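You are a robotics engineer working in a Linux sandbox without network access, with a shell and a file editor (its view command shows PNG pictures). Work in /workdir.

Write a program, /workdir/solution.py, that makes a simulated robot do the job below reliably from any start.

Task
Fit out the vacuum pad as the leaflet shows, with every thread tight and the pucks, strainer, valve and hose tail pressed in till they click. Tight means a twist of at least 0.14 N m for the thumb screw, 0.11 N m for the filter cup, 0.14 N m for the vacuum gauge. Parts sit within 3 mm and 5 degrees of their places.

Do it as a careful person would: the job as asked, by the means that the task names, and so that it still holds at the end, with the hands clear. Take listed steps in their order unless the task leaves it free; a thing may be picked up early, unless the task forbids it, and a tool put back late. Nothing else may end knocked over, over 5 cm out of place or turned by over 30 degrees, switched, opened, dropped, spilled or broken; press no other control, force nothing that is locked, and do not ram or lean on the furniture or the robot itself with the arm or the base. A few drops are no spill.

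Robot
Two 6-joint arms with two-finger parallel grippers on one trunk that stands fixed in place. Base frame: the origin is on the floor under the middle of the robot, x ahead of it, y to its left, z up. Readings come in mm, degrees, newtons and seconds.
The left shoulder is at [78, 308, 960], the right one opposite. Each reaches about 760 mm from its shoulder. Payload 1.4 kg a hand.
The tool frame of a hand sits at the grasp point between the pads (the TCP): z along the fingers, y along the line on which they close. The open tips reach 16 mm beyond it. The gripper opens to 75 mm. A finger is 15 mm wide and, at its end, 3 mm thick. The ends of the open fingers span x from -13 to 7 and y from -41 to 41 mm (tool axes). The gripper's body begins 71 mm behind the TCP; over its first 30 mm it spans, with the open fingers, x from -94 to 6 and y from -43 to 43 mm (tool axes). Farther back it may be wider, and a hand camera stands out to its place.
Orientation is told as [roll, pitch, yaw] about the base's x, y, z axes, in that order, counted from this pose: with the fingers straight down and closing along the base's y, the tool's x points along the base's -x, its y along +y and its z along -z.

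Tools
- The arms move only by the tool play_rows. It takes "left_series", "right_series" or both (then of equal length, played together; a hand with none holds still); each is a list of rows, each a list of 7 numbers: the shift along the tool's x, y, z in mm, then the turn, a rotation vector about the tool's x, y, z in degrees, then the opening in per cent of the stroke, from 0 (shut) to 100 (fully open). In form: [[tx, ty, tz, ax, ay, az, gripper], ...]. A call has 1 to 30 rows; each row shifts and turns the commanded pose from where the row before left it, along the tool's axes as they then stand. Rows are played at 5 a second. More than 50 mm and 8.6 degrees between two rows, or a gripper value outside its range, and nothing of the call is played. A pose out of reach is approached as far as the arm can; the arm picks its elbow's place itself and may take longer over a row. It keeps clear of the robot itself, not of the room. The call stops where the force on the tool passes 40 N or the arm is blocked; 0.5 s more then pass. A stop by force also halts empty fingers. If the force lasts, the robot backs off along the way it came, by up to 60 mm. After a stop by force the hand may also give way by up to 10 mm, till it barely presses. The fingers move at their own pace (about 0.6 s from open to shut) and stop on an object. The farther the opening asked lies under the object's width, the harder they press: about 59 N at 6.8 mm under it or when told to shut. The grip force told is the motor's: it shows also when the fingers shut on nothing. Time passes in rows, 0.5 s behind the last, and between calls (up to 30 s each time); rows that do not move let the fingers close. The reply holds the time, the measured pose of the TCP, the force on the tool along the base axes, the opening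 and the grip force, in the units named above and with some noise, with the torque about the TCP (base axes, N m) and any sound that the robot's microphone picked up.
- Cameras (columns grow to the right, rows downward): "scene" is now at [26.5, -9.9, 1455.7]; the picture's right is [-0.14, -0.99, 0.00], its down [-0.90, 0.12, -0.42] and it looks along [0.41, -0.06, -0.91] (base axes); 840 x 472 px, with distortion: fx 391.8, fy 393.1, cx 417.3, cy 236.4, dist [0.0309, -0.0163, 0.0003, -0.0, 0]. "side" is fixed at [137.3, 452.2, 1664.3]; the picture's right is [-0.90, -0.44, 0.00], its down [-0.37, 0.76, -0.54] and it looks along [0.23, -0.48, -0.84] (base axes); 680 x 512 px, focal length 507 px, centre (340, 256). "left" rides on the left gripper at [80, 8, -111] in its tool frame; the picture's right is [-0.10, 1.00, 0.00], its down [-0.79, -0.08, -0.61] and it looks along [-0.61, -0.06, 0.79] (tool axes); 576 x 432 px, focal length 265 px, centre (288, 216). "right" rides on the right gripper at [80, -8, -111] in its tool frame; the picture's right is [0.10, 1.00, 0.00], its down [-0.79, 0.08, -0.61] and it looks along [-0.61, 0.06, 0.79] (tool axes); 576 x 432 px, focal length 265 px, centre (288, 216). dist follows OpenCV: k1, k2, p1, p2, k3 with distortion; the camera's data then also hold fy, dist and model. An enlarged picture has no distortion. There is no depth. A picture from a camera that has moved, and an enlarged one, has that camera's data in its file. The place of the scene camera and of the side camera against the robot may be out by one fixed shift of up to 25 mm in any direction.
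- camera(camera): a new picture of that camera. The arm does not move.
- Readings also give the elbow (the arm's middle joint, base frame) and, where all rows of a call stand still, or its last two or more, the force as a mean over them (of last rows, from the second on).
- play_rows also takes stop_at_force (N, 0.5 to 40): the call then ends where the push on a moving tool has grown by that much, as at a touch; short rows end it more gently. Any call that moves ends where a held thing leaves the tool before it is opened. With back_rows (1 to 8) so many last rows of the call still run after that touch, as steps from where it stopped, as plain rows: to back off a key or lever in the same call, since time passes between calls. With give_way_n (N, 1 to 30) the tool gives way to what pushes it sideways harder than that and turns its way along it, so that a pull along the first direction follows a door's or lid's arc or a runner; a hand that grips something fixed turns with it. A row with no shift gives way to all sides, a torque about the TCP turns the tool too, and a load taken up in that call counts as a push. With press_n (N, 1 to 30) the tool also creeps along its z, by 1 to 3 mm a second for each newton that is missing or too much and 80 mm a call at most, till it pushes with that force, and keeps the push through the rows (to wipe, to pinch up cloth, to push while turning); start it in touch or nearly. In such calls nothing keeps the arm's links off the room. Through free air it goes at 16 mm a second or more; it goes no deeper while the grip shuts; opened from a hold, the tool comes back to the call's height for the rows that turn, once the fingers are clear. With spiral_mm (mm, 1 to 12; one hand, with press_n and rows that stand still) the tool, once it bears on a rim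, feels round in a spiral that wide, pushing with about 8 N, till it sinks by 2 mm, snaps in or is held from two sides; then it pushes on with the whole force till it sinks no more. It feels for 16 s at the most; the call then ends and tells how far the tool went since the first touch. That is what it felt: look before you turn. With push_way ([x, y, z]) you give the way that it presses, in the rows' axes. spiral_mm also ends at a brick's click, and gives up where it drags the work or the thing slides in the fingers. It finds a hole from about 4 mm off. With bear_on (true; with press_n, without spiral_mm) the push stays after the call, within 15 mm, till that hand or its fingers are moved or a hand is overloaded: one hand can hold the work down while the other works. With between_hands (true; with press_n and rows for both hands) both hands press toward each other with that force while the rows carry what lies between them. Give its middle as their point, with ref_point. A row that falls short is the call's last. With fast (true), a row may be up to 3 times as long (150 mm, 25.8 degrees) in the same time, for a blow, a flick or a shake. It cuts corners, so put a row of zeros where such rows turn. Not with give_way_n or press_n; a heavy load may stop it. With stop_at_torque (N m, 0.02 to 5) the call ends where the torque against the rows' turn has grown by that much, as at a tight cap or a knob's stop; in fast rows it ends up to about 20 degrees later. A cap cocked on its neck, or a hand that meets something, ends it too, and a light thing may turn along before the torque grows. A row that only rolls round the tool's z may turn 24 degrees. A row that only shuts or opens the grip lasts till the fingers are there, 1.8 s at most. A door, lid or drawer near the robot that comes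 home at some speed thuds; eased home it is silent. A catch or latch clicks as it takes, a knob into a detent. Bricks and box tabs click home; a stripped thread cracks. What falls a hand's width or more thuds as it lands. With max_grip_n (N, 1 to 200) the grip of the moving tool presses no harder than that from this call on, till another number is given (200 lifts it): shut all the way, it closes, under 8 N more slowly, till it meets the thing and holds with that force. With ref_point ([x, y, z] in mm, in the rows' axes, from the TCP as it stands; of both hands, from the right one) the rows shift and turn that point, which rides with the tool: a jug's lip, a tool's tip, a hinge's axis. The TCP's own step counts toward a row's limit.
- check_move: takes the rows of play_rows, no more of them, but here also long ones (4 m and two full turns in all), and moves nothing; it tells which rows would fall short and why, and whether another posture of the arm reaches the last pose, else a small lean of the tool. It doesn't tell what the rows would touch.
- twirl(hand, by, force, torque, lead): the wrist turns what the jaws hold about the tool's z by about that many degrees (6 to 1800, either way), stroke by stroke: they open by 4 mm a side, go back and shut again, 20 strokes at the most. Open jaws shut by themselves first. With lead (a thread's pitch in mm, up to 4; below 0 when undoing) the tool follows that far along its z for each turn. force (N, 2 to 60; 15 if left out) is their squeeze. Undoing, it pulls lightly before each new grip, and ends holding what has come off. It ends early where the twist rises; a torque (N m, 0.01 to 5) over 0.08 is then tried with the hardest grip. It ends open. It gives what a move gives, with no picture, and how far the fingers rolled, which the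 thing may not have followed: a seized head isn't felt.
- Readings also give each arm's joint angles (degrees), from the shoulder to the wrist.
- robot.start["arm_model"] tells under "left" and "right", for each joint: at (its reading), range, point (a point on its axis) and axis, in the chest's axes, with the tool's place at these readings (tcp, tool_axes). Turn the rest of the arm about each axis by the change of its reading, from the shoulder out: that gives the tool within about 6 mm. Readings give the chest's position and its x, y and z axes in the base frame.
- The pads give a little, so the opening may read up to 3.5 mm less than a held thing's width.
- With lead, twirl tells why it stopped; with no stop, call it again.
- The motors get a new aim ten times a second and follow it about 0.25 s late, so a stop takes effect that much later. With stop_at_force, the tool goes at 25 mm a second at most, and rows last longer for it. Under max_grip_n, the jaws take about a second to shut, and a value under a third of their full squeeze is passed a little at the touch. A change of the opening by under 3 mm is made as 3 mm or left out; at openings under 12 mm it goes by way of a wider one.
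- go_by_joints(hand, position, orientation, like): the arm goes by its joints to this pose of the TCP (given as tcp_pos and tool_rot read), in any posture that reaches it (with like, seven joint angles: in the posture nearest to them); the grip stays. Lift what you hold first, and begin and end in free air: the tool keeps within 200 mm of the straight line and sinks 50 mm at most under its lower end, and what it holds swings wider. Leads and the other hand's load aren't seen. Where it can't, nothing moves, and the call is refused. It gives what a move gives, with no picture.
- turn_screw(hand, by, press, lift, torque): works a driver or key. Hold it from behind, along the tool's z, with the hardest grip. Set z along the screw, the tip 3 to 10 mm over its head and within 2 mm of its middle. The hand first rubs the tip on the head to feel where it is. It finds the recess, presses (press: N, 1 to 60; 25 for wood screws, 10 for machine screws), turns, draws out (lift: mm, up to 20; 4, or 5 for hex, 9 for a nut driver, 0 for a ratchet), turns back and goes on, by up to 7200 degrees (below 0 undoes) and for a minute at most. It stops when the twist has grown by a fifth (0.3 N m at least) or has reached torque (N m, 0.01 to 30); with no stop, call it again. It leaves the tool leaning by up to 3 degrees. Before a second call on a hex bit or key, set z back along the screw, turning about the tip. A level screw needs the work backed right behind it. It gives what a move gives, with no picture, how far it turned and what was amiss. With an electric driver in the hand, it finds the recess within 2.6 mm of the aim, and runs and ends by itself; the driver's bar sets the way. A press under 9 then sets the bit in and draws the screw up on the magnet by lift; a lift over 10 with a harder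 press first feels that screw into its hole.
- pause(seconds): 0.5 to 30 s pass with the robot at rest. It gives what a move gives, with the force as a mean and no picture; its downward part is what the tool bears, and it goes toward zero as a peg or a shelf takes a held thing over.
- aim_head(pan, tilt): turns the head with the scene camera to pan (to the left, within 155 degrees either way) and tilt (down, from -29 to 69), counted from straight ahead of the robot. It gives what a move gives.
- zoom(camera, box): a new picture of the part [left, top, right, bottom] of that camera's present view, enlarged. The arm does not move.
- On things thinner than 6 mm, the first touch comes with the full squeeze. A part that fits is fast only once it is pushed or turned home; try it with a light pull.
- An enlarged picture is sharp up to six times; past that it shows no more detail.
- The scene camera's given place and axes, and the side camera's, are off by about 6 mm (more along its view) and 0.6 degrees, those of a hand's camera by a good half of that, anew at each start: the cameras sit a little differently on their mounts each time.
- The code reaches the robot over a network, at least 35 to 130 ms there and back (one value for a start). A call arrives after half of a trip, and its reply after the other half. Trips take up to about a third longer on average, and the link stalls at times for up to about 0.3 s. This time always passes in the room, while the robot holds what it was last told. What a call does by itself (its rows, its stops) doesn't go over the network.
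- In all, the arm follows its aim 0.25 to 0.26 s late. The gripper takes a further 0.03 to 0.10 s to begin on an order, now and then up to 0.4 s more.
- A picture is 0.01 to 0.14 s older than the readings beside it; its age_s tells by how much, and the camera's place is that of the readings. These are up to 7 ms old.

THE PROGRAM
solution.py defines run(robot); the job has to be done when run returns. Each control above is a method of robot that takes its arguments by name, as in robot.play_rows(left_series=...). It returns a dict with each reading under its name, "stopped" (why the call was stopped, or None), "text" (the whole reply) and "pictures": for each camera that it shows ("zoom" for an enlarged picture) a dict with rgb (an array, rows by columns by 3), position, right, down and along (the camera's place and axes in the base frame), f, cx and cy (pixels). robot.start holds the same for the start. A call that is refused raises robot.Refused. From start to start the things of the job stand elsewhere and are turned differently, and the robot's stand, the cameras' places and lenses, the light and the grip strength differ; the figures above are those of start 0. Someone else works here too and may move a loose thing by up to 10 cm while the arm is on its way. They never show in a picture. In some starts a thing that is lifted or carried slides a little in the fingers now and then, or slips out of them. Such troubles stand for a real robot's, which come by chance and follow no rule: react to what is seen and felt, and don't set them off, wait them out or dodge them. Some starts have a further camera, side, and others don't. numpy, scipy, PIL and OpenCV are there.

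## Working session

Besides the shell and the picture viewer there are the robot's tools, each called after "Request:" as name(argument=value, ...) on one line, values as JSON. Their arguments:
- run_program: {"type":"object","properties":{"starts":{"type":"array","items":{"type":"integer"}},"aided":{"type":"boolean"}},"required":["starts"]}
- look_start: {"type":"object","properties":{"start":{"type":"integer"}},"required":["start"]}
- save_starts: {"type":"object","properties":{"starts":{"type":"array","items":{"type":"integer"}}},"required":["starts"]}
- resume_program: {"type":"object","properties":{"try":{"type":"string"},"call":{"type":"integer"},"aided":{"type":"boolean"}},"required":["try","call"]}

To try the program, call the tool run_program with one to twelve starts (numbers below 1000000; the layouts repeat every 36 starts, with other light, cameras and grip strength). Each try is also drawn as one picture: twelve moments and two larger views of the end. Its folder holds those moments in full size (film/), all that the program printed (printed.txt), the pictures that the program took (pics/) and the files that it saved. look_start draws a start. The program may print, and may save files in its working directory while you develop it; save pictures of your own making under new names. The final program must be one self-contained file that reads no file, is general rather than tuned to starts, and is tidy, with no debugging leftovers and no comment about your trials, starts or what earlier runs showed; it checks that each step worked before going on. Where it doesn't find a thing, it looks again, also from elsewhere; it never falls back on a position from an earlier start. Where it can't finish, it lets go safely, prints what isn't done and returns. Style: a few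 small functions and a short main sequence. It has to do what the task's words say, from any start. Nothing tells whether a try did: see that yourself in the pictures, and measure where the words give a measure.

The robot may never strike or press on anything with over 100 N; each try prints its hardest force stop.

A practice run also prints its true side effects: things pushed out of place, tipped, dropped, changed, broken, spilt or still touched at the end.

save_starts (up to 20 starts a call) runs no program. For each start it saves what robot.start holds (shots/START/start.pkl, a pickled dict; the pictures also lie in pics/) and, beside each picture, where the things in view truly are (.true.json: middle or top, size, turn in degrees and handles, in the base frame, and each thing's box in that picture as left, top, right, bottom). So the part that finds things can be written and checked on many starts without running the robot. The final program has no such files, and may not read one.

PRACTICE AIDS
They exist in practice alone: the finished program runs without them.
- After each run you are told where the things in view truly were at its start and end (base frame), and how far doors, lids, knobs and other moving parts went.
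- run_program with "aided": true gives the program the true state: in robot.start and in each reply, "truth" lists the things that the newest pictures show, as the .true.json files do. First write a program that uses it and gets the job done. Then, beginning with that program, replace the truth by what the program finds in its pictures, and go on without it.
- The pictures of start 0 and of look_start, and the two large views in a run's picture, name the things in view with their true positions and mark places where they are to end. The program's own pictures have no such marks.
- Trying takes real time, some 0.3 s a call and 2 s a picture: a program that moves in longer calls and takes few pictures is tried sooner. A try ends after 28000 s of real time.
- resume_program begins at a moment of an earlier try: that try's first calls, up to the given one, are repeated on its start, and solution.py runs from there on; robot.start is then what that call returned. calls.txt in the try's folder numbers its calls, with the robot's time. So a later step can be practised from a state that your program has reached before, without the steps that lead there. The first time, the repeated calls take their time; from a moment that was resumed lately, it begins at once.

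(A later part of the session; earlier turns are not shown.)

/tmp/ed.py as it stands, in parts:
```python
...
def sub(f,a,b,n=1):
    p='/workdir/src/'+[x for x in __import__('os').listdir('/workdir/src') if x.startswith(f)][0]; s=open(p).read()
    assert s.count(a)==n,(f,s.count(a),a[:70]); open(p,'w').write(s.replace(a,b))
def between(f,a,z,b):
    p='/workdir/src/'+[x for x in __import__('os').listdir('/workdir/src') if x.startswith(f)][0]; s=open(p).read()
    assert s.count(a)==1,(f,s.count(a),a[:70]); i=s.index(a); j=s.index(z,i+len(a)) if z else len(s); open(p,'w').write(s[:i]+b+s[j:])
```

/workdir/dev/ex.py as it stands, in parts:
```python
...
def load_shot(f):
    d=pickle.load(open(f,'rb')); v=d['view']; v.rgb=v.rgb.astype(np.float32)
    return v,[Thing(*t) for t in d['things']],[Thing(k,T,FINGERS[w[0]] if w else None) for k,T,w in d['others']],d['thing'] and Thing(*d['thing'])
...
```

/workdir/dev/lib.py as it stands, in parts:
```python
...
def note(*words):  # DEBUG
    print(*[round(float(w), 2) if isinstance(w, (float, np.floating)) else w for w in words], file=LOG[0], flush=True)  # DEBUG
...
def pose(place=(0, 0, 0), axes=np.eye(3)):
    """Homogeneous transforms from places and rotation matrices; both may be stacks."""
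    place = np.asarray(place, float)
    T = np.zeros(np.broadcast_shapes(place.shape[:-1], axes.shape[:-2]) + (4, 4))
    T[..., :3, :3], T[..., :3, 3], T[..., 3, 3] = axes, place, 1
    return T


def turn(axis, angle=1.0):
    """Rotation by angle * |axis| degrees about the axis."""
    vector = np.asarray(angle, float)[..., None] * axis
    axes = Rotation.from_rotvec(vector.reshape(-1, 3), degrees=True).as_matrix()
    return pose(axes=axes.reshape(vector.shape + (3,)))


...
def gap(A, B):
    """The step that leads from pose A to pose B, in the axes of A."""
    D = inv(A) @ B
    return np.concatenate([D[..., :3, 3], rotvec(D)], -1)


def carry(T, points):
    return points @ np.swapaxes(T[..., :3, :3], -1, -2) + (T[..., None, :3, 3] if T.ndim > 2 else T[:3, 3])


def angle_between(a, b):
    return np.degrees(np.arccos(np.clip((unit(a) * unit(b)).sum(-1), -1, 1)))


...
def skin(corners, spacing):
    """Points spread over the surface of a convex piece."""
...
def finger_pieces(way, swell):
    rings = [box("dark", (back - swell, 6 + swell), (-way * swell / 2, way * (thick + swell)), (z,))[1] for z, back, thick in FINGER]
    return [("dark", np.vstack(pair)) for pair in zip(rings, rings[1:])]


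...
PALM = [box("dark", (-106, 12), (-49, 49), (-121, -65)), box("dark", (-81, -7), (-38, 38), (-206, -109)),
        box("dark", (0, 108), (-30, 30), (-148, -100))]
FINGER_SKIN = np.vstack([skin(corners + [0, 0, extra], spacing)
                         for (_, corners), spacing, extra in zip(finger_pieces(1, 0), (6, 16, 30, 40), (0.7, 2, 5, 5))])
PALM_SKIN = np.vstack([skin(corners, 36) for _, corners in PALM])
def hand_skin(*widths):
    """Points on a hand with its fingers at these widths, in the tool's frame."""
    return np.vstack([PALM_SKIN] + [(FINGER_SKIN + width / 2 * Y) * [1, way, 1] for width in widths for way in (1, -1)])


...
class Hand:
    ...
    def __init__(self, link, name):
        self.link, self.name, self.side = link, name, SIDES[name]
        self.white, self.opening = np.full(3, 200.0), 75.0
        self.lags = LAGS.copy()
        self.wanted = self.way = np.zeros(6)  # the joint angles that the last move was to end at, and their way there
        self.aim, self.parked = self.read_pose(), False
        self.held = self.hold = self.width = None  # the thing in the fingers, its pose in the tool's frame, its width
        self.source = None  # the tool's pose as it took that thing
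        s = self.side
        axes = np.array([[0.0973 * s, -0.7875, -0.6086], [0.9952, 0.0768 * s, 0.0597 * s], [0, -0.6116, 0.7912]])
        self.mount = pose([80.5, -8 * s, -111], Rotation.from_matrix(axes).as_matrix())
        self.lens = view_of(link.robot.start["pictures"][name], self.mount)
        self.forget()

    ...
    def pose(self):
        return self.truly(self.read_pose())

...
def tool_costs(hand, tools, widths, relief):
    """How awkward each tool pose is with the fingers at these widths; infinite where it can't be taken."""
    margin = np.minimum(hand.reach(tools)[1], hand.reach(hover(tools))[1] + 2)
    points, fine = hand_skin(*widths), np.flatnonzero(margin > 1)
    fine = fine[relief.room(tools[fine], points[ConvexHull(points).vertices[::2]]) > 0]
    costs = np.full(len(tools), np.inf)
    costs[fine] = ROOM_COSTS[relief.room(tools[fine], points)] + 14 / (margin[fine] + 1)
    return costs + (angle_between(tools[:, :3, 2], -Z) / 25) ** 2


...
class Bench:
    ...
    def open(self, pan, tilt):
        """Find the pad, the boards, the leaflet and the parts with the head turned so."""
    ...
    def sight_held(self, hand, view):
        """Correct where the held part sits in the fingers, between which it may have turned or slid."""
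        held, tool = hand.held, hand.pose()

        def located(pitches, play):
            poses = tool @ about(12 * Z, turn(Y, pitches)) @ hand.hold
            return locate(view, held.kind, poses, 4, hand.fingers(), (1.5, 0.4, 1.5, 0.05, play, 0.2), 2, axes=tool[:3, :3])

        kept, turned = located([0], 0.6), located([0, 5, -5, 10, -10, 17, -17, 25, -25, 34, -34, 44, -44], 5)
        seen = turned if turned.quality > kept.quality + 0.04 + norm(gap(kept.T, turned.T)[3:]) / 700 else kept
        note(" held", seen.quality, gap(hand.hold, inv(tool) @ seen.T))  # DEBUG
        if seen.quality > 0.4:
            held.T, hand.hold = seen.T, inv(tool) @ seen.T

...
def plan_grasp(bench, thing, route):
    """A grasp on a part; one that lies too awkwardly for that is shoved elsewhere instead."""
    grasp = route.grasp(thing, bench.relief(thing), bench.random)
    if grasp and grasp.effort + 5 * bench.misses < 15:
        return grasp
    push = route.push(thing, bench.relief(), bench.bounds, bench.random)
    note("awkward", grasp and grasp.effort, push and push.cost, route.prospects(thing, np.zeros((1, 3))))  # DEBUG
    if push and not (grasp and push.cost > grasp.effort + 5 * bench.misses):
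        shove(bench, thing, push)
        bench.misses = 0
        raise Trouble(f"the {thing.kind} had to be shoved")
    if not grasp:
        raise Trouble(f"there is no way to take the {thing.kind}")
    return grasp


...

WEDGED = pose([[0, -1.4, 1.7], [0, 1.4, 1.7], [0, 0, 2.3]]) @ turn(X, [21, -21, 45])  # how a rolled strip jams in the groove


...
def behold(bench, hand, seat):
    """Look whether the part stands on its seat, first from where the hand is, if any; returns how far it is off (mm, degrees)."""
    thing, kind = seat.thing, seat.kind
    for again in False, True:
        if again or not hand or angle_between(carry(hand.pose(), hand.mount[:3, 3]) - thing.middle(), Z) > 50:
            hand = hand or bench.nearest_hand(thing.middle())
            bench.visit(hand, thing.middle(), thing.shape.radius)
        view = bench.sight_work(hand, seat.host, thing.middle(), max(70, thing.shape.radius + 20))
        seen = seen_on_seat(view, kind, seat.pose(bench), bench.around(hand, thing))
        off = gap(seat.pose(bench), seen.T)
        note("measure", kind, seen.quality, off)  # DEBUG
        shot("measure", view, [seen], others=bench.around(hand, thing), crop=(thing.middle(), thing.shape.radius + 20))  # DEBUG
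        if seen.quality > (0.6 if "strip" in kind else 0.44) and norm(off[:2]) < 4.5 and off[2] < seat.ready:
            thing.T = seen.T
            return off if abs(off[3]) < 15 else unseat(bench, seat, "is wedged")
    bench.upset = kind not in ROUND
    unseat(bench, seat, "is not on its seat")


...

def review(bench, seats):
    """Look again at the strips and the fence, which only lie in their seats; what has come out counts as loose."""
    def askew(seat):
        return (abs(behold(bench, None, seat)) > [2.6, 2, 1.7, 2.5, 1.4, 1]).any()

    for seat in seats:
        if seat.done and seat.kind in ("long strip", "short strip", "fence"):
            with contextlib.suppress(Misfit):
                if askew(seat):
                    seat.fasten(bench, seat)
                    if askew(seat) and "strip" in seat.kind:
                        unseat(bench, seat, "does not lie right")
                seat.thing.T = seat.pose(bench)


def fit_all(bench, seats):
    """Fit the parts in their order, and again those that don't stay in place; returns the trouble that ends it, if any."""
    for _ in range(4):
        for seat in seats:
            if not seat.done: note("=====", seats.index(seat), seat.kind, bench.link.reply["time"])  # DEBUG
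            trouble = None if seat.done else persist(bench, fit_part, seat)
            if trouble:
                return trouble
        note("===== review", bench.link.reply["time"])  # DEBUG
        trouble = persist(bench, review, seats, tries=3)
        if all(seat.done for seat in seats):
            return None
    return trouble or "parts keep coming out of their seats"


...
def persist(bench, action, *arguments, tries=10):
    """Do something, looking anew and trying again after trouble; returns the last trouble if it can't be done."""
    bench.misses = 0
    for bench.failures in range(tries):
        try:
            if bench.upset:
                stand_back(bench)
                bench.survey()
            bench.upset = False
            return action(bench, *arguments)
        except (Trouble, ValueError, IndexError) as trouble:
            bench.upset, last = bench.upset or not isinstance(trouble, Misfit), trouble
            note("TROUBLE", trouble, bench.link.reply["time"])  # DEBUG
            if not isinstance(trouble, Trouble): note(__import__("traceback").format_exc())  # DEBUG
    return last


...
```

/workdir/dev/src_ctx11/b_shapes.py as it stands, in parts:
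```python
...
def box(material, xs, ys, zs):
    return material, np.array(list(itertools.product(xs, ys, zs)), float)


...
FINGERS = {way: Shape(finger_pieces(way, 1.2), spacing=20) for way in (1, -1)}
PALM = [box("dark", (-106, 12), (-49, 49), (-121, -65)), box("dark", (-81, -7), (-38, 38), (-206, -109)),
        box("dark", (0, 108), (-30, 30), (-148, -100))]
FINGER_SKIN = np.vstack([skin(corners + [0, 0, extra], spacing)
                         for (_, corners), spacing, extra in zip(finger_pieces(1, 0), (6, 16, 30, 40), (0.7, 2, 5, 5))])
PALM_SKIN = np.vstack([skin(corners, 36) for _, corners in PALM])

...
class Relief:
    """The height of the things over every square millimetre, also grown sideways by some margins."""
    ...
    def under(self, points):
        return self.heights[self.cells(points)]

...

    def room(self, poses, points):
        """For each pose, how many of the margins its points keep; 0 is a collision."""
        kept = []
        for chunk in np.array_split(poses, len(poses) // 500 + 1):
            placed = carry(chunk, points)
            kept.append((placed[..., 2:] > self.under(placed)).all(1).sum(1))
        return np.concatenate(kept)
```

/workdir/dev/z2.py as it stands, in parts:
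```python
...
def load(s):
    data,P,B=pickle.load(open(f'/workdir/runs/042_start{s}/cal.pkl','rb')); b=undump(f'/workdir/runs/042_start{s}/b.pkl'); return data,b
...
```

```bash
cd /workdir; cp -r src dev/src_ctx12; cat dev/ed.py; cat dev/st3.py; cd dev; OMP_NUM_THREADS=1 python3 -c "
from lib import *
print(len(FINGER_SKIN), len(PALM_SKIN), len(hand_skin(20,30)))
for sp in [(6,13,17,20),(6,14,18,22),(6,16,18,24)]:
    print(sp,[len(skin(c,s)) for (_,c),s in zip(finger_pieces(1,0),sp)])
print([[len(skin(c,s)) for s in (18,20,24,36)] for _,c in PALM])
"; grep -h "measure.*strip" ../runs/05[01]_start*/log.txt | awk '{print $4}' | sort -n | uniq -c | awk '{printf "%s:%s ", $2,$1}'
```

```text
import sys
def sub(f,a,b,n=1):
    p='/workdir/src/'+[x for x in __import__('os').listdir('/workdir/src') if x.startswith(f)][0]; s=open(p).read()
    assert s.count(a)==n,(f,s.count(a),a[:70]); open(p,'w').write(s.replace(a,b))
def between(f,a,z,b):
    p='/workdir/src/'+[x for x in __import__('os').listdir('/workdir/src') if x.startswith(f)][0]; s=open(p).read()
    assert s.count(a)==1,(f,s.count(a),a[:70]); i=s.index(a); j=s.index(z,i+len(a)) if z else len(s); open(p,'w').write(s[:i]+b+s[j:])
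import sys,glob; sys.path.insert(0,'/workdir/dev')
from ex import *
for n in 56,68,92,120:
    f=glob.glob('/workdir/runs/051_start1/sh/%03d_*.pkl'%n)[0]
    v,things,others,_=load_shot(f); pad,t=things
    P=inv(pad.T); fing=[o for o in others if o.kind=='finger']; tool=fing[0].T@pose(-8.75*Y)
    z=(P@t.T)[2,3]
    print(n,'strainer',(P@t.T)[:3,3],'tip',carry(P@tool,np.array([[-6,0,16],[6,0,16.]]))-z*Z,'back dir',(P@tool)[:3,:3]@-X)
    for o in others:
        if o.kind in('puck','screw','manifold'): print('   ',o.kind,(P@o.T)[:3,3],end='')
    rel=Relief([pad]+[o for o in others if o.kind in('puck','screw','manifold')],pad.T[2,3]-37)
    pts=carry(pose(-z*Z)@tool,hand_skin(17.5)); c=pts[:,2]-rel.under(pts)[:,3]; k=np.argsort(c)[:3]
    print('\n  seated clearance',c[k],carry(P,pts[k]))
137 140 688
(6, 13, 17, 20) [97, 57, 39, 28]
(6, 14, 18, 22) [97, 55, 36, 28]
(6, 16, 18, 24) [97, 30, 36, 24]
[[270, 204, 156, 66], [216, 150, 114, 44], [146, 142, 106, 30]]
0.24:2 0.28:1 0.29:1 0.33:1 0.46:2 0.54:1 0.64:1 0.68:1 0.73:1 0.76:2 0.77:1 0.8:4 0.81:4 0.82:5 0.83:2 0.84:6 0.85:7 0.86:6 0.87:11 0.88:10 0.89:6 0.9:6 0.91:3 0.92:4 0.93:2 
```

```bash
cd /workdir/dev; cat > p_e.py <<'EOF'
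from ed import *
sub('b_','''PALM = [box("dark", (-106, 12), (-49, 49), (-121, -65)), box("dark", (-81, -7), (-38, 38), (-206, -109)),
        box("dark", (0, 108), (-30, 30), (-148, -100))]''','''PALM = [box("dark", (-102, 8), (-45, 45), (-121, -65)), box("dark", (-81, -7), (-38, 38), (-206, -109)),
        box("dark", (0, 105), (-27, 27), (-148, -100))]''')
sub('b_','(6, 16, 30, 40), (0.7, 2, 5, 5))])','(6, 14, 18, 24), (0.7, 2, 5, 5))])')
sub('b_','PALM_SKIN = np.vstack([skin(corners, 36) for _, corners in PALM])','PALM_SKIN = np.vstack([skin(corners, spacing) for (_, corners), spacing in zip(PALM, (20, 36, 20))])')
between('b_','    def room(self, poses, points):',None,'''    def room(self, poses, points):
        """For each pose, how many of the margins a hand's points keep; 0 is a collision.

        Behind the fingers the points lie far apart, so there they need the widest margin."""
        kept = []
        for chunk in np.array_split(poses, len(poses) // 300 + 1):
            placed = carry(chunk, points)
            clear = placed[..., 2:] > self.under(placed)
            kept.append((clear.all(1) & clear[:, points[:, 2] < -35, -1:].all(1)).sum(1))
        return np.concatenate(kept)


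''')
# diversify
sub('e_','''        self.source = None  # the tool's pose as it took that thing
''','''        self.source = None  # the tool's pose as it took that thing
        self.setbacks = []  # the tool's poses at which the present step has failed
''')
sub('f_','''    return costs + (angle_between(tools[:, :3, 2], -Z) / 25) ** 2
''','''    for setback in hand.setbacks:
        costs[fine] += 4 * np.exp(-(norm(tools[fine, :3, 3] - setback[:3, 3], axis=1) / 60) ** 2
                                  - (norm(tools[fine, :3, :3] - setback[:3, :3], axis=(1, 2)) / 0.6) ** 2)
    return costs + (angle_between(tools[:, :3, 2], -Z) / 25) ** 2
''')
sub('i_','''    bench.misses = 0
    for bench.failures in range(tries):''','''    bench.misses = 0
    for hand in bench.hands:
        hand.setbacks = []
    for bench.failures in range(tries):''')
sub('i_','''            note("TROUBLE", trouble, bench.link.reply["time"])  # DEBUG
''','''            print(f"Trying again, as {trouble}")
            for hand in bench.hands:
                hand.setbacks += [hand.pose()] * (not hand.parked and not isinstance(trouble, Misfit))
            note("TROUBLE", trouble, bench.link.reply["time"])  # DEBUG
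''')
# strips
sub('h_','''WEDGED = pose([[0, -1.4, 1.7], [0, 1.4, 1.7], [0, 0, 2.3]]) @ turn(X, [21, -21, 45])  # how a rolled strip jams in the groove''',
'''# how a rolled strip jams in the groove
WEDGED = pose([[0, -1.4, 1.7], [0, 1.4, 1.7], [0, -1.3, 3], [0, 1.3, 3], [0, 0, 2.3]]) @ turn(X, [21, -21, 33, -33, 45])''')
sub('h_','''            thing.T = seen.T
            return off if''','''            thing.T, thing.quality = seen.T, seen.quality
            return off if''')
between('i_','def review(bench, seats):','def fit_all','''def review(bench, seats):
    """Look again at the strips and the fence, which only lie in their seats, and feel for those that look doubtful."""
    for seat in seats:
        if seat.done and seat.kind in ("long strip", "short strip", "fence"):
            with contextlib.suppress(Misfit):
                askew = (abs(behold(bench, None, seat)) > [2.6, 2, 1.7, 2.5, 1.4, 1]).any()
                if askew or ("strip" in seat.kind and seat.thing.quality < 0.78):
                    seat.fasten(bench, seat)
                seat.thing.T = seat.pose(bench)


''')
sub('g_','''        seen = turned if turned.quality > kept.quality + 0.04 + norm(gap(kept.T, turned.T)[3:]) / 700 else kept
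''','''        doubt = 0.07 if held.kind in ("puck", "strainer") else 0.04  # a flat disc hardly shows its tilt
        seen = turned if turned.quality > kept.quality + doubt + norm(gap(kept.T, turned.T)[3:]) / 700 else kept
''')
EOF
python3 p_e.py; cd /workdir; python3 build.py; tail -c 300 src/b_shapes.py | cat -A | tail -5; cd dev; OMP_NUM_THREADS=1 python3 st3.py; python3 - <<'EOF'
import sys,glob; sys.path.insert(0,'/workdir/dev')
from ex import *
for n in 56,68,92,120:
    f=glob.glob('/workdir/runs/051_start1/sh/%03d_*.pkl'%n)[0]
    v,things,others,_=load_shot(f); pad,t=things
    P=inv(pad.T); fing=[o for o in others if o.kind=='finger']; tool=fing[0].T@pose(-8.75*Y)
    z=(P@t.T)[2,3]
    rel=Relief([pad]+[o for o in others if o.kind in('puck','screw','manifold')],pad.T[2,3]-37)
    print(n,[rel.room((pose((h-z)*Z)@tool)[None],hand_skin(19,26))[0] for h in (2,5,8,12)])
EOF
```

```text
            clear = placed[..., 2:] > self.under(placed)$
            kept.append((clear.all(1) & clear[:, points[:, 2] < -35, -1:].all(1)).sum(1))$
        return np.concatenate(kept)$
$
$
56 strainer [-0.6  1.9 12.3] tip [[-1.4  0.5  0.5]
 [ 3.5  9.7  6.4]] back dir [-0.4 -0.8 -0.5]
    manifold [   0.7 -108.8  -17.5]    screw [  40.6 -145.   -11.6]    screw [ -39.4 -144.7  -11.5]    puck [38. 27.  0.]    puck [ 38. -27.   0.]    puck [-38.  27.   0.]    puck [-38. -27.   0.]
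  seated clearance [-8.9 -3.3 -0.1] [[ -25.6 -106.2   14.6]
 [ -24.  -106.4   20.2]
 [   9.1   -4.7   -0.1]]
68 strainer [ 0.8  0.1 11.3] tip [[ 0.9  0.1 -0.6]
 [ 6.1  9.1  5.4]] back dir [-0.4 -0.8 -0.5]
    manifold [   0.7 -108.8  -17.5]    screw [  40.6 -145.   -11.6]    screw [ -39.4 -144.7  -11.5]    puck [38. 27. -0.]    puck [ 38. -27.   0.]    puck [-38.  27.  -0.]    puck [-38. -27.   0.]
  seated clearance [-10.2  -4.6  -1.3] [[ -26.2 -106.    13.4]
 [ -24.7 -106.2   19. ]
 [ -31.3 -118.    11.2]]
92 strainer [-0.2 -1.7 13.1] tip [[-1.  -3.3 -1. ]
 [ 4.2  5.8  4.9]] back dir [-0.4 -0.8 -0.5]
    manifold [   0.7 -108.8  -17.5]    screw [  40.6 -145.   -11.6]    screw [ -39.4 -144.7  -11.5]    puck [38. 27.  0.]    puck [ 38. -27.   0.]    puck [-38.  27.   0.]    puck [-38. -27.   0.]
  seated clearance [-10.1  -4.5  -1.7] [[ -28.8 -109.1   13.4]
 [ -27.3 -109.3   19. ]
 [ -11.     3.    -1.7]]
120 strainer [-1.6  1.1 10. ] tip [[-2.6 -0.7 -0.1]
 [ 2.6  8.3  5.9]] back dir [-0.4 -0.7 -0.5]
    manifold [   0.7 -108.8  -17.5]    screw [  40.6 -145.   -11.6]    screw [ -39.4 -144.7  -11.5]    puck [38. 27. -0.]    puck [ 38. -27.   0.]    puck [-38.  27.  -0.]    puck [-38. -27.   0.]
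  seated clearance [-10.8  -5.2  -2. ] [[ -30.4 -106.7   12.8]
 [ -28.8 -107.    18.3]
 [ -35.6 -118.6   10.5]]
56 [np.int64(0), np.int64(0), np.int64(0), np.int64(5)]
68 [np.int64(0), np.int64(0), np.int64(0), np.int64(5)]
92 [np.int64(0), np.int64(0), np.int64(0), np.int64(5)]
120 [np.int64(0), np.int64(0), np.int64(0), np.int64(5)]
```

```bash
cd /workdir; nproc; free -g | head -2; df -h /workdir | tail -1; du -sh runs; ls runs | tail -30; cat dev/dbg.py
```

```text
2
               total        used        free      shared  buff/cache   available
Mem:               3           0           3           0           0           3
/dev/vda        252G   16G   66G  20% /
12G	runs
044_start8
045_start16
045_start17
045_start18
045_start19
045_start20
045_start21
045_start22
045_start23
046_start1
046_start3
046_start5
046_start6
047_start13
047_start23
047_start6
047_start9
048_start13
049_start0
049_start10
049_start12
049_start17
050_start0
051_start1
051_start18
051_start19
051_start20
052_start1
053_start1
054_start1
import numpy as np, cv2, pickle
def overlay(view, things, others=(), crop=None, up=1, img=None, col=(255,0,255)):
    im=np.clip(view.rgb if img is None else img,0,255).astype(np.uint8)
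    if crop is None: lo=np.zeros(2,int); hi=view.size
    else:
        c=view.project(crop[0]); r=crop[1]*view.scale(crop[0]); lo=np.clip(c-r,0,view.size-2).astype(int); hi=np.clip(c+r,lo+2,view.size).astype(int)
    im=np.ascontiguousarray(im[lo[1]:hi[1],lo[0]:hi[0]])
    if up>20: up=up/max(im.shape[:2])
    im=cv2.resize(im,None,fx=up,fy=up,interpolation=cv2.INTER_CUBIC)
    for t in things:
        px=view.edges(t,[o for o in others if o is not t])[2]
        for u in (px-lo+.5)*up-.5:
            if 0<=u[0]<im.shape[1]-1 and 0<=u[1]<im.shape[0]-1: im[int(u[1]+.5),int(u[0]+.5)]=col
    return im
def sheet(ims,cols,out='/workdir/pics/m.png',labels=None):
    H=max(i.shape[0] for i in ims);W=max(i.shape[1] for i in ims);rows=(len(ims)+cols-1)//cols
    m=np.zeros((rows*H,min(cols,len(ims))*W,3),np.uint8)
    for k,i in enumerate(ims):
        y,x=k//cols*H,k%cols*W; m[y:y+i.shape[0],x:x+i.shape[1]]=i
        if labels: cv2.putText(m,labels[k],(x+2,y+12),0,.42,(255,255,0),1,cv2.LINE_AA)
    cv2.imwrite(out,m[...,::-1])
TRUTH=[None]
class Log:
    def __init__(s,robot,keep=True): s.r=robot;s.log=[];s.start=robot.start;s.Refused=robot.Refused;s.keep=keep;s.n=0
    def __getattr__(s,n):
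        def f(**k):
            s.n+=1
            try: r=getattr(s.r,n)(**k)
            except s.r.Refused as e:
                print('refused',n,e); raise
            if s.keep: s.log.append((n,k,r))
            if r.get('truth'): TRUTH[0]=r['truth']
            return r
        return f
    def save(s): pickle.dump((s.start,s.log),open('log.pkl','wb'))
```

```bash
cd /workdir; grep -n "note(\|shot(\|DEBUG\|PROBE\|LOG" dev/final.py; wc dev/final.py; head -40 dev/final.py; awk 'length>130' dev/final.py | wc -l; cp dev/final.py solution.py; OMP_NUM_THREADS=1 python3 -c "import solution; print('ok')"
```

```text
  2162  14541 113890 dev/final.py
import collections
import contextlib
import functools
import itertools
import re

import cv2
import numpy as np
from numpy.linalg import inv, norm
from scipy.linalg import block_diag
from scipy.optimize import least_squares
from scipy.spatial import ConvexHull
from scipy.spatial.transform import Rotation


class Trouble(Exception):
    """A step did not go as planned."""


class Misfit(Trouble):
    """A part does not sit on its seat, while all else is as it was."""


class OutOfReach(Trouble):
    """A move broke off at the arm's limits."""


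# ---------------------------------------------------------------- geometry (mm, degrees)

X, Y, Z = np.eye(3)
DOWN = np.diag([-1.0, 1, -1])


def unit(v):
    return v / np.maximum(norm(v, axis=-1, keepdims=True), 1e-9)


def pose(place=(0, 0, 0), axes=np.eye(3)):
    """Homogeneous transforms from places and rotation matrices; both may be stacks."""
    place = np.asarray(place, float)
11
ok
```

Request:
run_program(starts=[1,21,22,7])

```text
start 1: the program ran to its end; ended at 1007 s after 753 calls; force stops 2, the hardest at 40 N; side effects: none; picture: runs/055_start1/film.png
truly, at the start (base frame, mm): vacuum pad middle [530.0, 110.0, 758.0], turned -90.0 degrees; long seal strip middle [560.0, 480.0, 764.0], turned -90.0 degrees; long seal strip middle [560.0, 436.0, 764.0], turned -90.0 degrees; short seal strip middle [503.0, 408.0, 764.0], turned -94.0 degrees; short seal strip middle [428.0, 266.0, 746.0], turned 92.0 degrees; wooden fence middle [560.0, 300.0, 770.0], turned 0.0 degrees; manifold block middle [560.0, -211.0, 778.0], turned -90.0 degrees; filter cartridge middle [453.0, -142.0, 770.0], turned 97.0 degrees; thumb screw middle [420.0, -200.0, 767.0], turned -90.0 degrees; thumb screw middle [505.0, -321.0, 748.0], turned -82.0 degrees; bronze strainer middle [420.0, -145.0, 758.0], turned -90.0 degrees; support puck middle [397.0, 529.0, 748.0], turned -126.0 degrees; support puck middle [420.0, 465.0, 757.0], turned -179.0 degrees; support puck middle [353.0, 455.0, 748.0], turned 41.0 degrees; support puck middle [569.0, 533.0, 748.0], turned 101.0 degrees; filter cup middle [542.0, -112.0, 778.0], turned 75.0 degrees
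truly, at the end (base frame, mm): vacuum pad middle [407.0, 109.0, 758.0], turned -89.0 degrees; long seal strip middle [560.0, 480.0, 764.0], turned -90.0 degrees; long seal strip middle [560.0, 436.0, 764.0], turned -90.0 degrees; short seal strip middle [503.0, 408.0, 764.0], turned -94.0 degrees; short seal strip middle [428.0, 266.0, 746.0], turned 92.0 degrees; wooden fence middle [560.0, 300.0, 770.0], turned 0.0 degrees; manifold block middle [394.0, 47.0, 780.0], turned -89.0 degrees; filter cartridge middle [453.0, -142.0, 770.0], turned 97.0 degrees; thumb screw middle [434.0, 13.0, 775.0], turned 94.0 degrees; thumb screw middle [354.0, 12.0, 775.0], turned -123.0 degrees; bronze strainer middle [420.0, -145.0, 758.0], turned -90.0 degrees; support puck middle [430.0, 185.0, 777.0], turned 176.0 degrees; support puck middle [431.0, 131.0, 777.0], turned -14.0 degrees; support puck middle [355.0, 130.0, 777.0], turned -98.0 degrees; support puck middle [354.0, 184.0, 777.0], turned 154.0 degrees; filter cup middle [542.0, -112.0, 778.0], turned 75.0 degrees
Trying again, as the strainer is not where it was
Trying again, as stopped in row 3 (left hand): the arm was blocked; the commanded pose is now the measured one
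Trying again, as stopped in row 3 (left hand): the arm was blocked (hand on something outside); the commanded pose is now the measured one
Trying again, as stopped in row 3 (left hand): the arm was blocked (hand on something outside); the commanded pose is now the measured one
Trying again, as stopped in row 1 (left hand): the arm was blocked (hand on something outside); the commanded pose is now the measured one
Trying again, as stopped in row 2 (left hand): the force on the tool passed its limit at 40 N (the readings are from after the stop); the commanded pose is now the measured one
Trying again, as the left arm is at its limit
Trying again, as stopped in row 3 (left hand): the force on the tool passed its limit at 40 N (the readings are from after the stop); the commanded pose is now the measured one
Trying again, as stopped in row 2 (left hand): the arm was blocked (hand on something outside); the commanded pose is now the measured one
Trying again, as stopped in row 3 (left hand): the arm was blocked (hand on something outside); the commanded pose is now the measured one
Not done, because stopped in row 3 (left hand): the arm was blocked (hand on something outside); the commanded pose is now the measured one: strainer, long strip, long strip, short strip, short strip, fence, cartridge, cup, gauge, hose tail, valve
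Trying again, as stopped in row 2 (left hand): the arm was blocked (hand on something outside); the commanded pose is now the measured one
Trying again, as stopped in row 3 (left hand): the arm was blocked (hand on something outside); the commanded pose is now the measured one
Trying again, as the left arm is at its limit

start 21: the program ran to its end; ended at 2179 s after 1687 calls; force stops 1, the hardest at 40 N; side effects: none; picture: runs/055_start21/film.png
truly, at the start (base frame, mm): vacuum pad middle [430.0, -90.0, 758.0], turned -90.0 degrees; long seal strip middle [460.0, 280.0, 764.0], turned -90.0 degrees; long seal strip middle [460.0, 236.0, 764.0], turned -90.0 degrees; short seal strip middle [460.0, 192.0, 764.0], turned -90.0 degrees; short seal strip middle [460.0, 148.0, 764.0], turned -90.0 degrees; wooden fence middle [460.0, 100.0, 770.0], turned 0.0 degrees; manifold block middle [522.0, -450.0, 778.0], turned 44.0 degrees; filter cartridge middle [412.0, -318.0, 770.0], turned -85.0 degrees; thumb screw middle [320.0, -400.0, 767.0], turned -90.0 degrees; thumb screw middle [355.0, -514.0, 748.0], turned -77.0 degrees; bronze strainer middle [320.0, -345.0, 758.0], turned -90.0 degrees; support puck middle [358.0, 350.0, 748.0], turned -132.0 degrees; support puck middle [307.0, 336.0, 748.0], turned -157.0 degrees; support puck middle [320.0, 67.0, 747.0], turned -73.0 degrees; support puck middle [276.0, 123.0, 748.0], turned -78.0 degrees; filter cup middle [472.0, -290.0, 778.0], turned -90.0 degrees
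truly, at the end (base frame, mm): vacuum pad middle [370.0, -91.0, 758.0], turned -89.0 degrees; long seal strip middle [356.0, -103.0, 779.0], turned -89.0 degrees; long seal strip middle [355.0, 17.0, 779.0], turned -89.0 degrees; short seal strip middle [430.0, -41.0, 779.0], turned -179.0 degrees; short seal strip middle [280.0, -44.0, 779.0], turned -179.0 degrees; wooden fence middle [469.0, -41.0, 772.0], turned -89.0 degrees; manifold block middle [357.0, -153.0, 780.0], turned -89.0 degrees; filter cartridge middle [330.0, -153.0, 802.0], turned -55.0 degrees; thumb screw middle [398.0, -188.0, 775.0], turned -71.0 degrees; thumb screw middle [318.0, -189.0, 775.0], turned -148.0 degrees; bronze strainer middle [355.0, -44.0, 777.0], turned 1.0 degrees; support puck middle [393.0, -16.0, 777.0], turned -162.0 degrees; support puck middle [318.0, -71.0, 777.0], turned 6.0 degrees; support puck middle [317.0, -17.0, 777.0], turned 148.0 degrees; support puck middle [394.0, -70.0, 777.0], turned -123.0 degrees; filter cup middle [329.0, -153.0, 804.0], turned -84.0 degrees
Trying again, as stopped in row 1 (right hand): the force on the tool passed its limit at 40 N (the readings are from after the stop); the commanded pose is now the measured one
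Trying again, as the hose tail had to be shoved

start 22: the program ran to its end; ended at 2048 s after 1550 calls; force stops 0; side effects: none; picture: runs/055_start22/film.png
truly, at the start (base frame, mm): vacuum pad middle [422.0, -48.0, 758.0], turned -92.0 degrees; long seal strip middle [341.0, 259.0, 764.0], turned -176.0 degrees; long seal strip middle [448.0, 290.0, 764.0], turned -88.0 degrees; short seal strip middle [460.0, 373.0, 761.0], turned 20.0 degrees; short seal strip middle [466.0, 237.0, 764.0], turned -114.0 degrees; wooden fence middle [453.0, 154.0, 770.0], turned 2.0 degrees; manifold block middle [510.0, -407.0, 778.0], turned -91.0 degrees; filter cartridge middle [433.0, -295.0, 770.0], turned -170.0 degrees; thumb screw middle [320.0, -350.0, 767.0], turned -90.0 degrees; thumb screw middle [324.0, -461.0, 748.0], turned 163.0 degrees; bronze strainer middle [320.0, -295.0, 758.0], turned -90.0 degrees; support puck middle [289.0, 405.0, 748.0], turned -41.0 degrees; support puck middle [309.0, 264.0, 757.0], turned -88.0 degrees; support puck middle [307.0, 116.0, 747.0], turned -9.0 degrees; support puck middle [347.0, 122.0, 757.0], turned -128.0 degrees; filter cup middle [472.0, -240.0, 778.0], turned -90.0 degrees
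truly, at the end (base frame, mm): vacuum pad middle [354.0, -47.0, 758.0], turned -91.0 degrees; long seal strip middle [340.0, -59.0, 779.0], turned -91.0 degrees; long seal strip middle [343.0, 62.0, 779.0], turned -91.0 degrees; short seal strip middle [266.0, 3.0, 779.0], turned -1.0 degrees; short seal strip middle [416.0, 0.0, 779.0], turned 179.0 degrees; wooden fence middle [455.0, -1.0, 772.0], turned -91.0 degrees; manifold block middle [339.0, -108.0, 780.0], turned -92.0 degrees; filter cartridge middle [310.0, -107.0, 802.0], turned 39.0 degrees; thumb screw middle [378.0, -144.0, 775.0], turned 94.0 degrees; thumb screw middle [298.0, -143.0, 775.0], turned -112.0 degrees; bronze strainer middle [342.0, 1.0, 777.0], turned 74.0 degrees; support puck middle [380.0, 28.0, 777.0], turned -12.0 degrees; support puck middle [304.0, 29.0, 777.0], turned -56.0 degrees; support puck middle [303.0, -25.0, 777.0], turned 6.0 degrees; support puck middle [379.0, -26.0, 777.0], turned 52.0 degrees; filter cup middle [311.0, -107.0, 804.0], turned 56.0 degrees

start 7: the program ran to its end; ended at 2216 s after 1768 calls; force stops 0; side effects: none; picture: runs/055_start7/film.png
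truly, at the start (base frame, mm): vacuum pad middle [461.0, -81.0, 758.0], turned -92.0 degrees; long seal strip middle [278.0, 178.0, 746.0], turned -178.0 degrees; long seal strip middle [454.0, 299.0, 764.0], turned -105.0 degrees; short seal strip middle [460.0, 192.0, 764.0], turned -90.0 degrees; short seal strip middle [460.0, 148.0, 764.0], turned -90.0 degrees; wooden fence middle [460.0, 100.0, 770.0], turned 0.0 degrees; manifold block middle [460.0, -411.0, 778.0], turned -90.0 degrees; filter cartridge middle [378.0, -333.0, 770.0], turned -167.0 degrees; thumb screw middle [464.0, -502.0, 748.0], turned -51.0 degrees; thumb screw middle [274.0, -450.0, 748.0], turned -133.0 degrees; bronze strainer middle [320.0, -345.0, 758.0], turned -90.0 degrees; support puck middle [294.0, 353.0, 748.0], turned 150.0 degrees; support puck middle [339.0, 339.0, 748.0], turned -33.0 degrees; support puck middle [320.0, 165.0, 757.0], turned -90.0 degrees; support puck middle [320.0, 115.0, 757.0], turned -90.0 degrees; filter cup middle [459.0, -325.0, 778.0], turned 38.0 degrees
truly, at the end (base frame, mm): vacuum pad middle [377.0, -79.0, 758.0], turned -92.0 degrees; long seal strip middle [362.0, -91.0, 779.0], turned 89.0 degrees; long seal strip middle [365.0, 29.0, 779.0], turned -92.0 degrees; short seal strip middle [439.0, -32.0, 779.0], turned 178.0 degrees; short seal strip middle [289.0, -30.0, 779.0], turned 178.0 degrees; wooden fence middle [478.0, -34.0, 772.0], turned -91.0 degrees; manifold block middle [361.0, -142.0, 780.0], turned -92.0 degrees; filter cartridge middle [333.0, -140.0, 802.0], turned -139.0 degrees; thumb screw middle [400.0, -177.0, 775.0], turned 73.0 degrees; thumb screw middle [320.0, -175.0, 775.0], turned -126.0 degrees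; bronze strainer middle [364.0, -31.0, 777.0], turned -77.0 degrees; support puck middle [403.0, -5.0, 777.0], turned 79.0 degrees; support puck middle [325.0, -57.0, 777.0], turned 57.0 degrees; support puck middle [327.0, -3.0, 777.0], turned 43.0 degrees; support puck middle [401.0, -59.0, 777.0], turned -137.0 degrees; filter cup middle [333.0, -140.0, 804.0], turned 82.0 degrees
Trying again, as the long strip is not where it was
Trying again, as the fingers missed the gauge
Trying again, as the valve had to be shoved
```

```bash
cd /workdir/runs/055_start1; ls; ls pics | tail -30; head -5 calls.txt; tail -60 calls.txt | cut -c1-260
```

```text
calls.txt
film
film.png
pics
printed.txt
solution.py
657_zoom.json
657_zoom.png
660_zoom.json
660_zoom.png
675_zoom.json
675_zoom.png
678_zoom.json
678_zoom.png
685_zoom.json
685_zoom.png
701_zoom.json
701_zoom.png
704_zoom.json
704_zoom.png
715_zoom.json
715_zoom.png
720_zoom.json
720_zoom.png
724_zoom.json
724_zoom.png
726_zoom.json
726_zoom.png
737_zoom.json
737_zoom.png
740_zoom.json
740_zoom.png
758_zoom.json
758_zoom.png
761_zoom.json
761_zoom.png
1 1.5 s go_by_joints
2 2.7 s go_by_joints
3 4.2 s aim_head
4 4.3 s camera
5 4.5 s zoom
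694 940.9 s play_rows
695 942.1 s play_rows
696 943.3 s play_rows
697 944.8 s play_rows
698 945.8 s play_rows
699 946.8 s play_rows
700 948.0 s play_rows
701 952.2 s play_rows
702 953.0 s go_by_joints
703 956.9 s play_rows
704 957.7 s go_by_joints
705 957.8 s zoom
706 961.5 s play_rows
707 962.3 s go_by_joints
708 962.4 s zoom
709 963.3 s play_rows
710 964.1 s play_rows
711 965.2 s play_rows
712 966.7 s play_rows
713 967.5 s play_rows
714 968.3 s play_rows
715 970.0 s play_rows
716 970.8 s play_rows
717 971.6 s play_rows
718 972.6 s play_rows
719 974.1 s play_rows
720 974.9 s play_rows
721 975.7 s play_rows
722 977.1 s play_rows
723 977.9 s play_rows
724 978.7 s play_rows
725 979.7 s play_rows
726 980.6 s play_rows
727 981.5 s play_rows
728 982.3 s play_rows
729 983.1 s play_rows
730 984.1 s play_rows
731 984.9 s play_rows
732 985.7 s play_rows
733 987.0 s play_rows
734 987.8 s play_rows
735 988.7 s play_rows
736 989.6 s play_rows
737 990.9 s play_rows
738 991.7 s play_rows
739 992.5 s play_rows
740 993.5 s play_rows
741 995.0 s play_rows
742 996.0 s play_rows
743 996.8 s play_rows
744 997.7 s play_rows
745 999.0 s play_rows
746 1000.0 s play_rows
747 1000.9 s play_rows
748 1002.0 s play_rows
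749 1003.5 s play_rows
750 1004.4 s play_rows
751 1005.2 s play_rows
752 1006.2 s play_rows
753 1007.4 s play_rows
```

View /workdir/runs/055_start1/film.png

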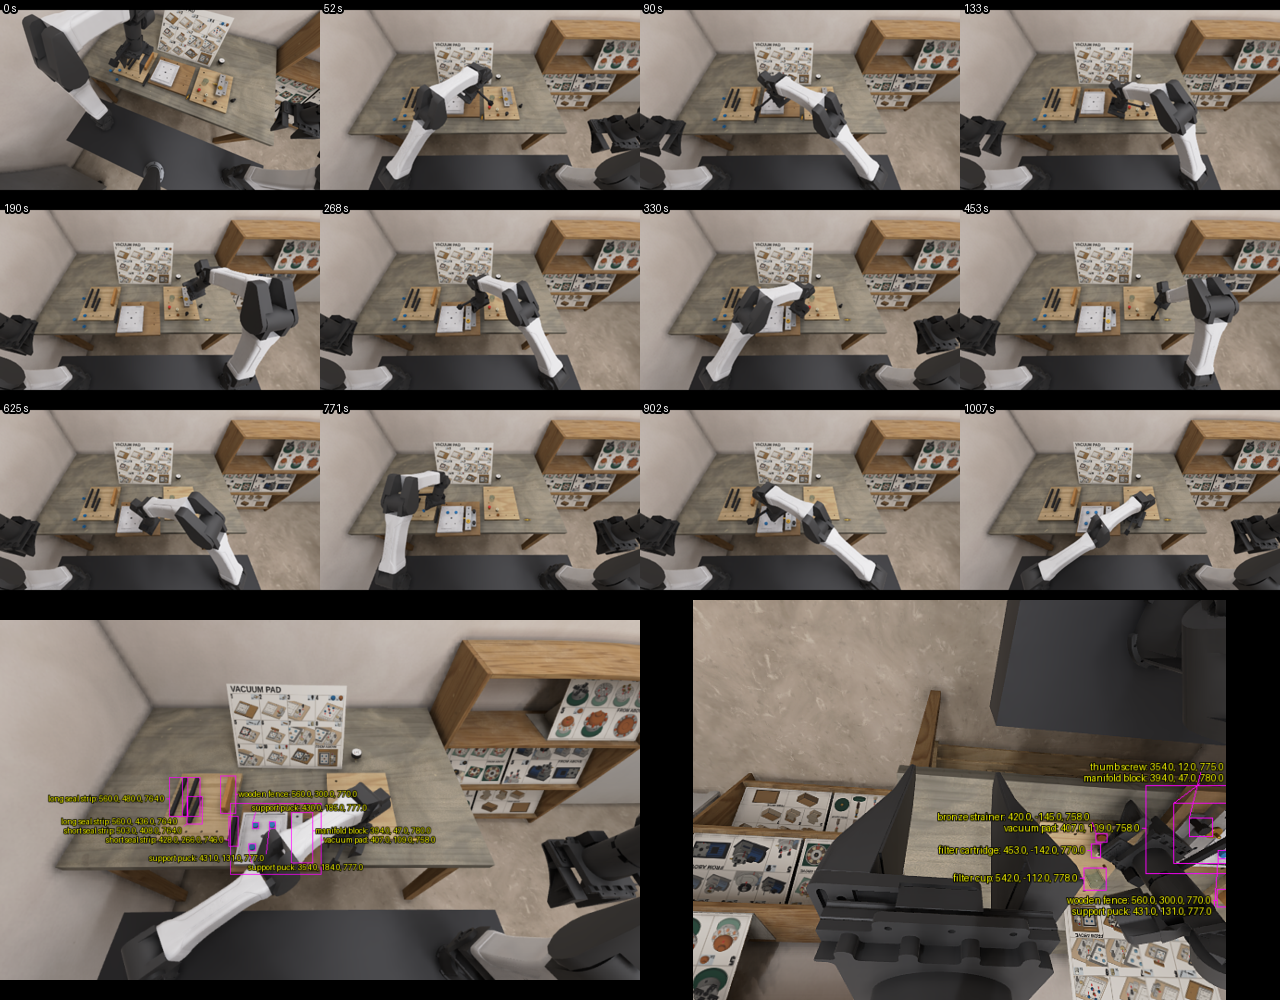

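```bash
cd /workdir/runs/055_start1; cat ../../mont.py; ls pics/*.png | tail -12; for f in $(ls pics/*.json | tail -8); do echo $f; python3 -c "
import json,sys; d=json.load(open('$f')); print({k:d[k] for k in d if k in('position','along','camera','time')})"; done; grep -n zoom calls.txt | tail -14; ls film; cd /workdir; python3 mont.py 3 420 $(ls runs/055_start1/pics/*.png | tail -9)
```

```text
import sys
from PIL import Image, ImageDraw
def mont(files,out,cols=3,w=None,label=True):
    ims=[Image.open(f).convert('RGB') for f in files]
    if w: ims=[i.resize((w,int(i.height*w/i.width)),Image.LANCZOS) for i in ims]
    W=max(i.width for i in ims);H=max(i.height for i in ims)
    rows=(len(ims)+cols-1)//cols
    m=Image.new('RGB',(W*min(cols,len(ims)),H*rows))
    for k,i in enumerate(ims):
        if label: ImageDraw.Draw(i).text((3,3),files[k].split('/')[-1],fill=(255,0,255))
        m.paste(i,(W*(k%cols),H*(k//cols)))
    m.save(out)
if __name__=='__main__':
    mont(sys.argv[3:],'/workdir/pics/m.png',int(sys.argv[1]),int(sys.argv[2]) or None)
pics/678_zoom.png
pics/685_zoom.png
pics/701_zoom.png
pics/704_zoom.png
pics/715_zoom.png
pics/720_zoom.png
pics/724_zoom.png
pics/726_zoom.png
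pics/737_zoom.png
pics/740_zoom.png
pics/758_zoom.png
pics/761_zoom.png
pics/715_zoom.json
{'position': [422.7, -322.3, 851.7], 'along': [0.1795, 0.9643, -0.1944]}
pics/720_zoom.json
{'position': [295.9, 212.5, 920.1], 'along': [0.429, -0.5735, -0.698]}
pics/724_zoom.json
{'position': [411.0, 124.9, 938.7], 'along': [-0.4804, 0.0718, -0.8741]}
pics/726_zoom.json
{'position': [411.5, 125.5, 929.1], 'along': [-0.4797, 0.0728, -0.8743]}
pics/737_zoom.json
{'position': [411.2, 127.5, 965.9], 'along': [-0.4718, 0.0744, -0.8786]}
pics/740_zoom.json
{'position': [277.2, 144.4, 952.7], 'along': [0.5604, -0.097, -0.8225]}
pics/758_zoom.json
{'position': [445.2, -58.5, 912.3], 'along': [-0.3983, -0.68, -0.6158]}
pics/761_zoom.json
{'position': [311.4, -95.0, 898.8], 'along': [0.7378, -0.4701, -0.4845]}
610:610 819.6 s zoom
625:625 839.1 s zoom
628:628 844.2 s zoom
635:635 852.0 s zoom
650:650 881.2 s zoom
653:653 885.3 s zoom
664:664 897.3 s zoom
668:668 902.9 s zoom
672:672 909.6 s zoom
674:674 912.2 s zoom
685:685 926.9 s zoom
688:688 932.3 s zoom
705:705 957.8 s zoom
708:708 962.4 s zoom
00_0s.png
01_52s.png
02_90s.png
03_133s.png
04_190s.png
05_268s.png
06_330s.png
07_453s.png
08_625s.png
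09_771s.png
10_902s.png
11_1007s.png
```

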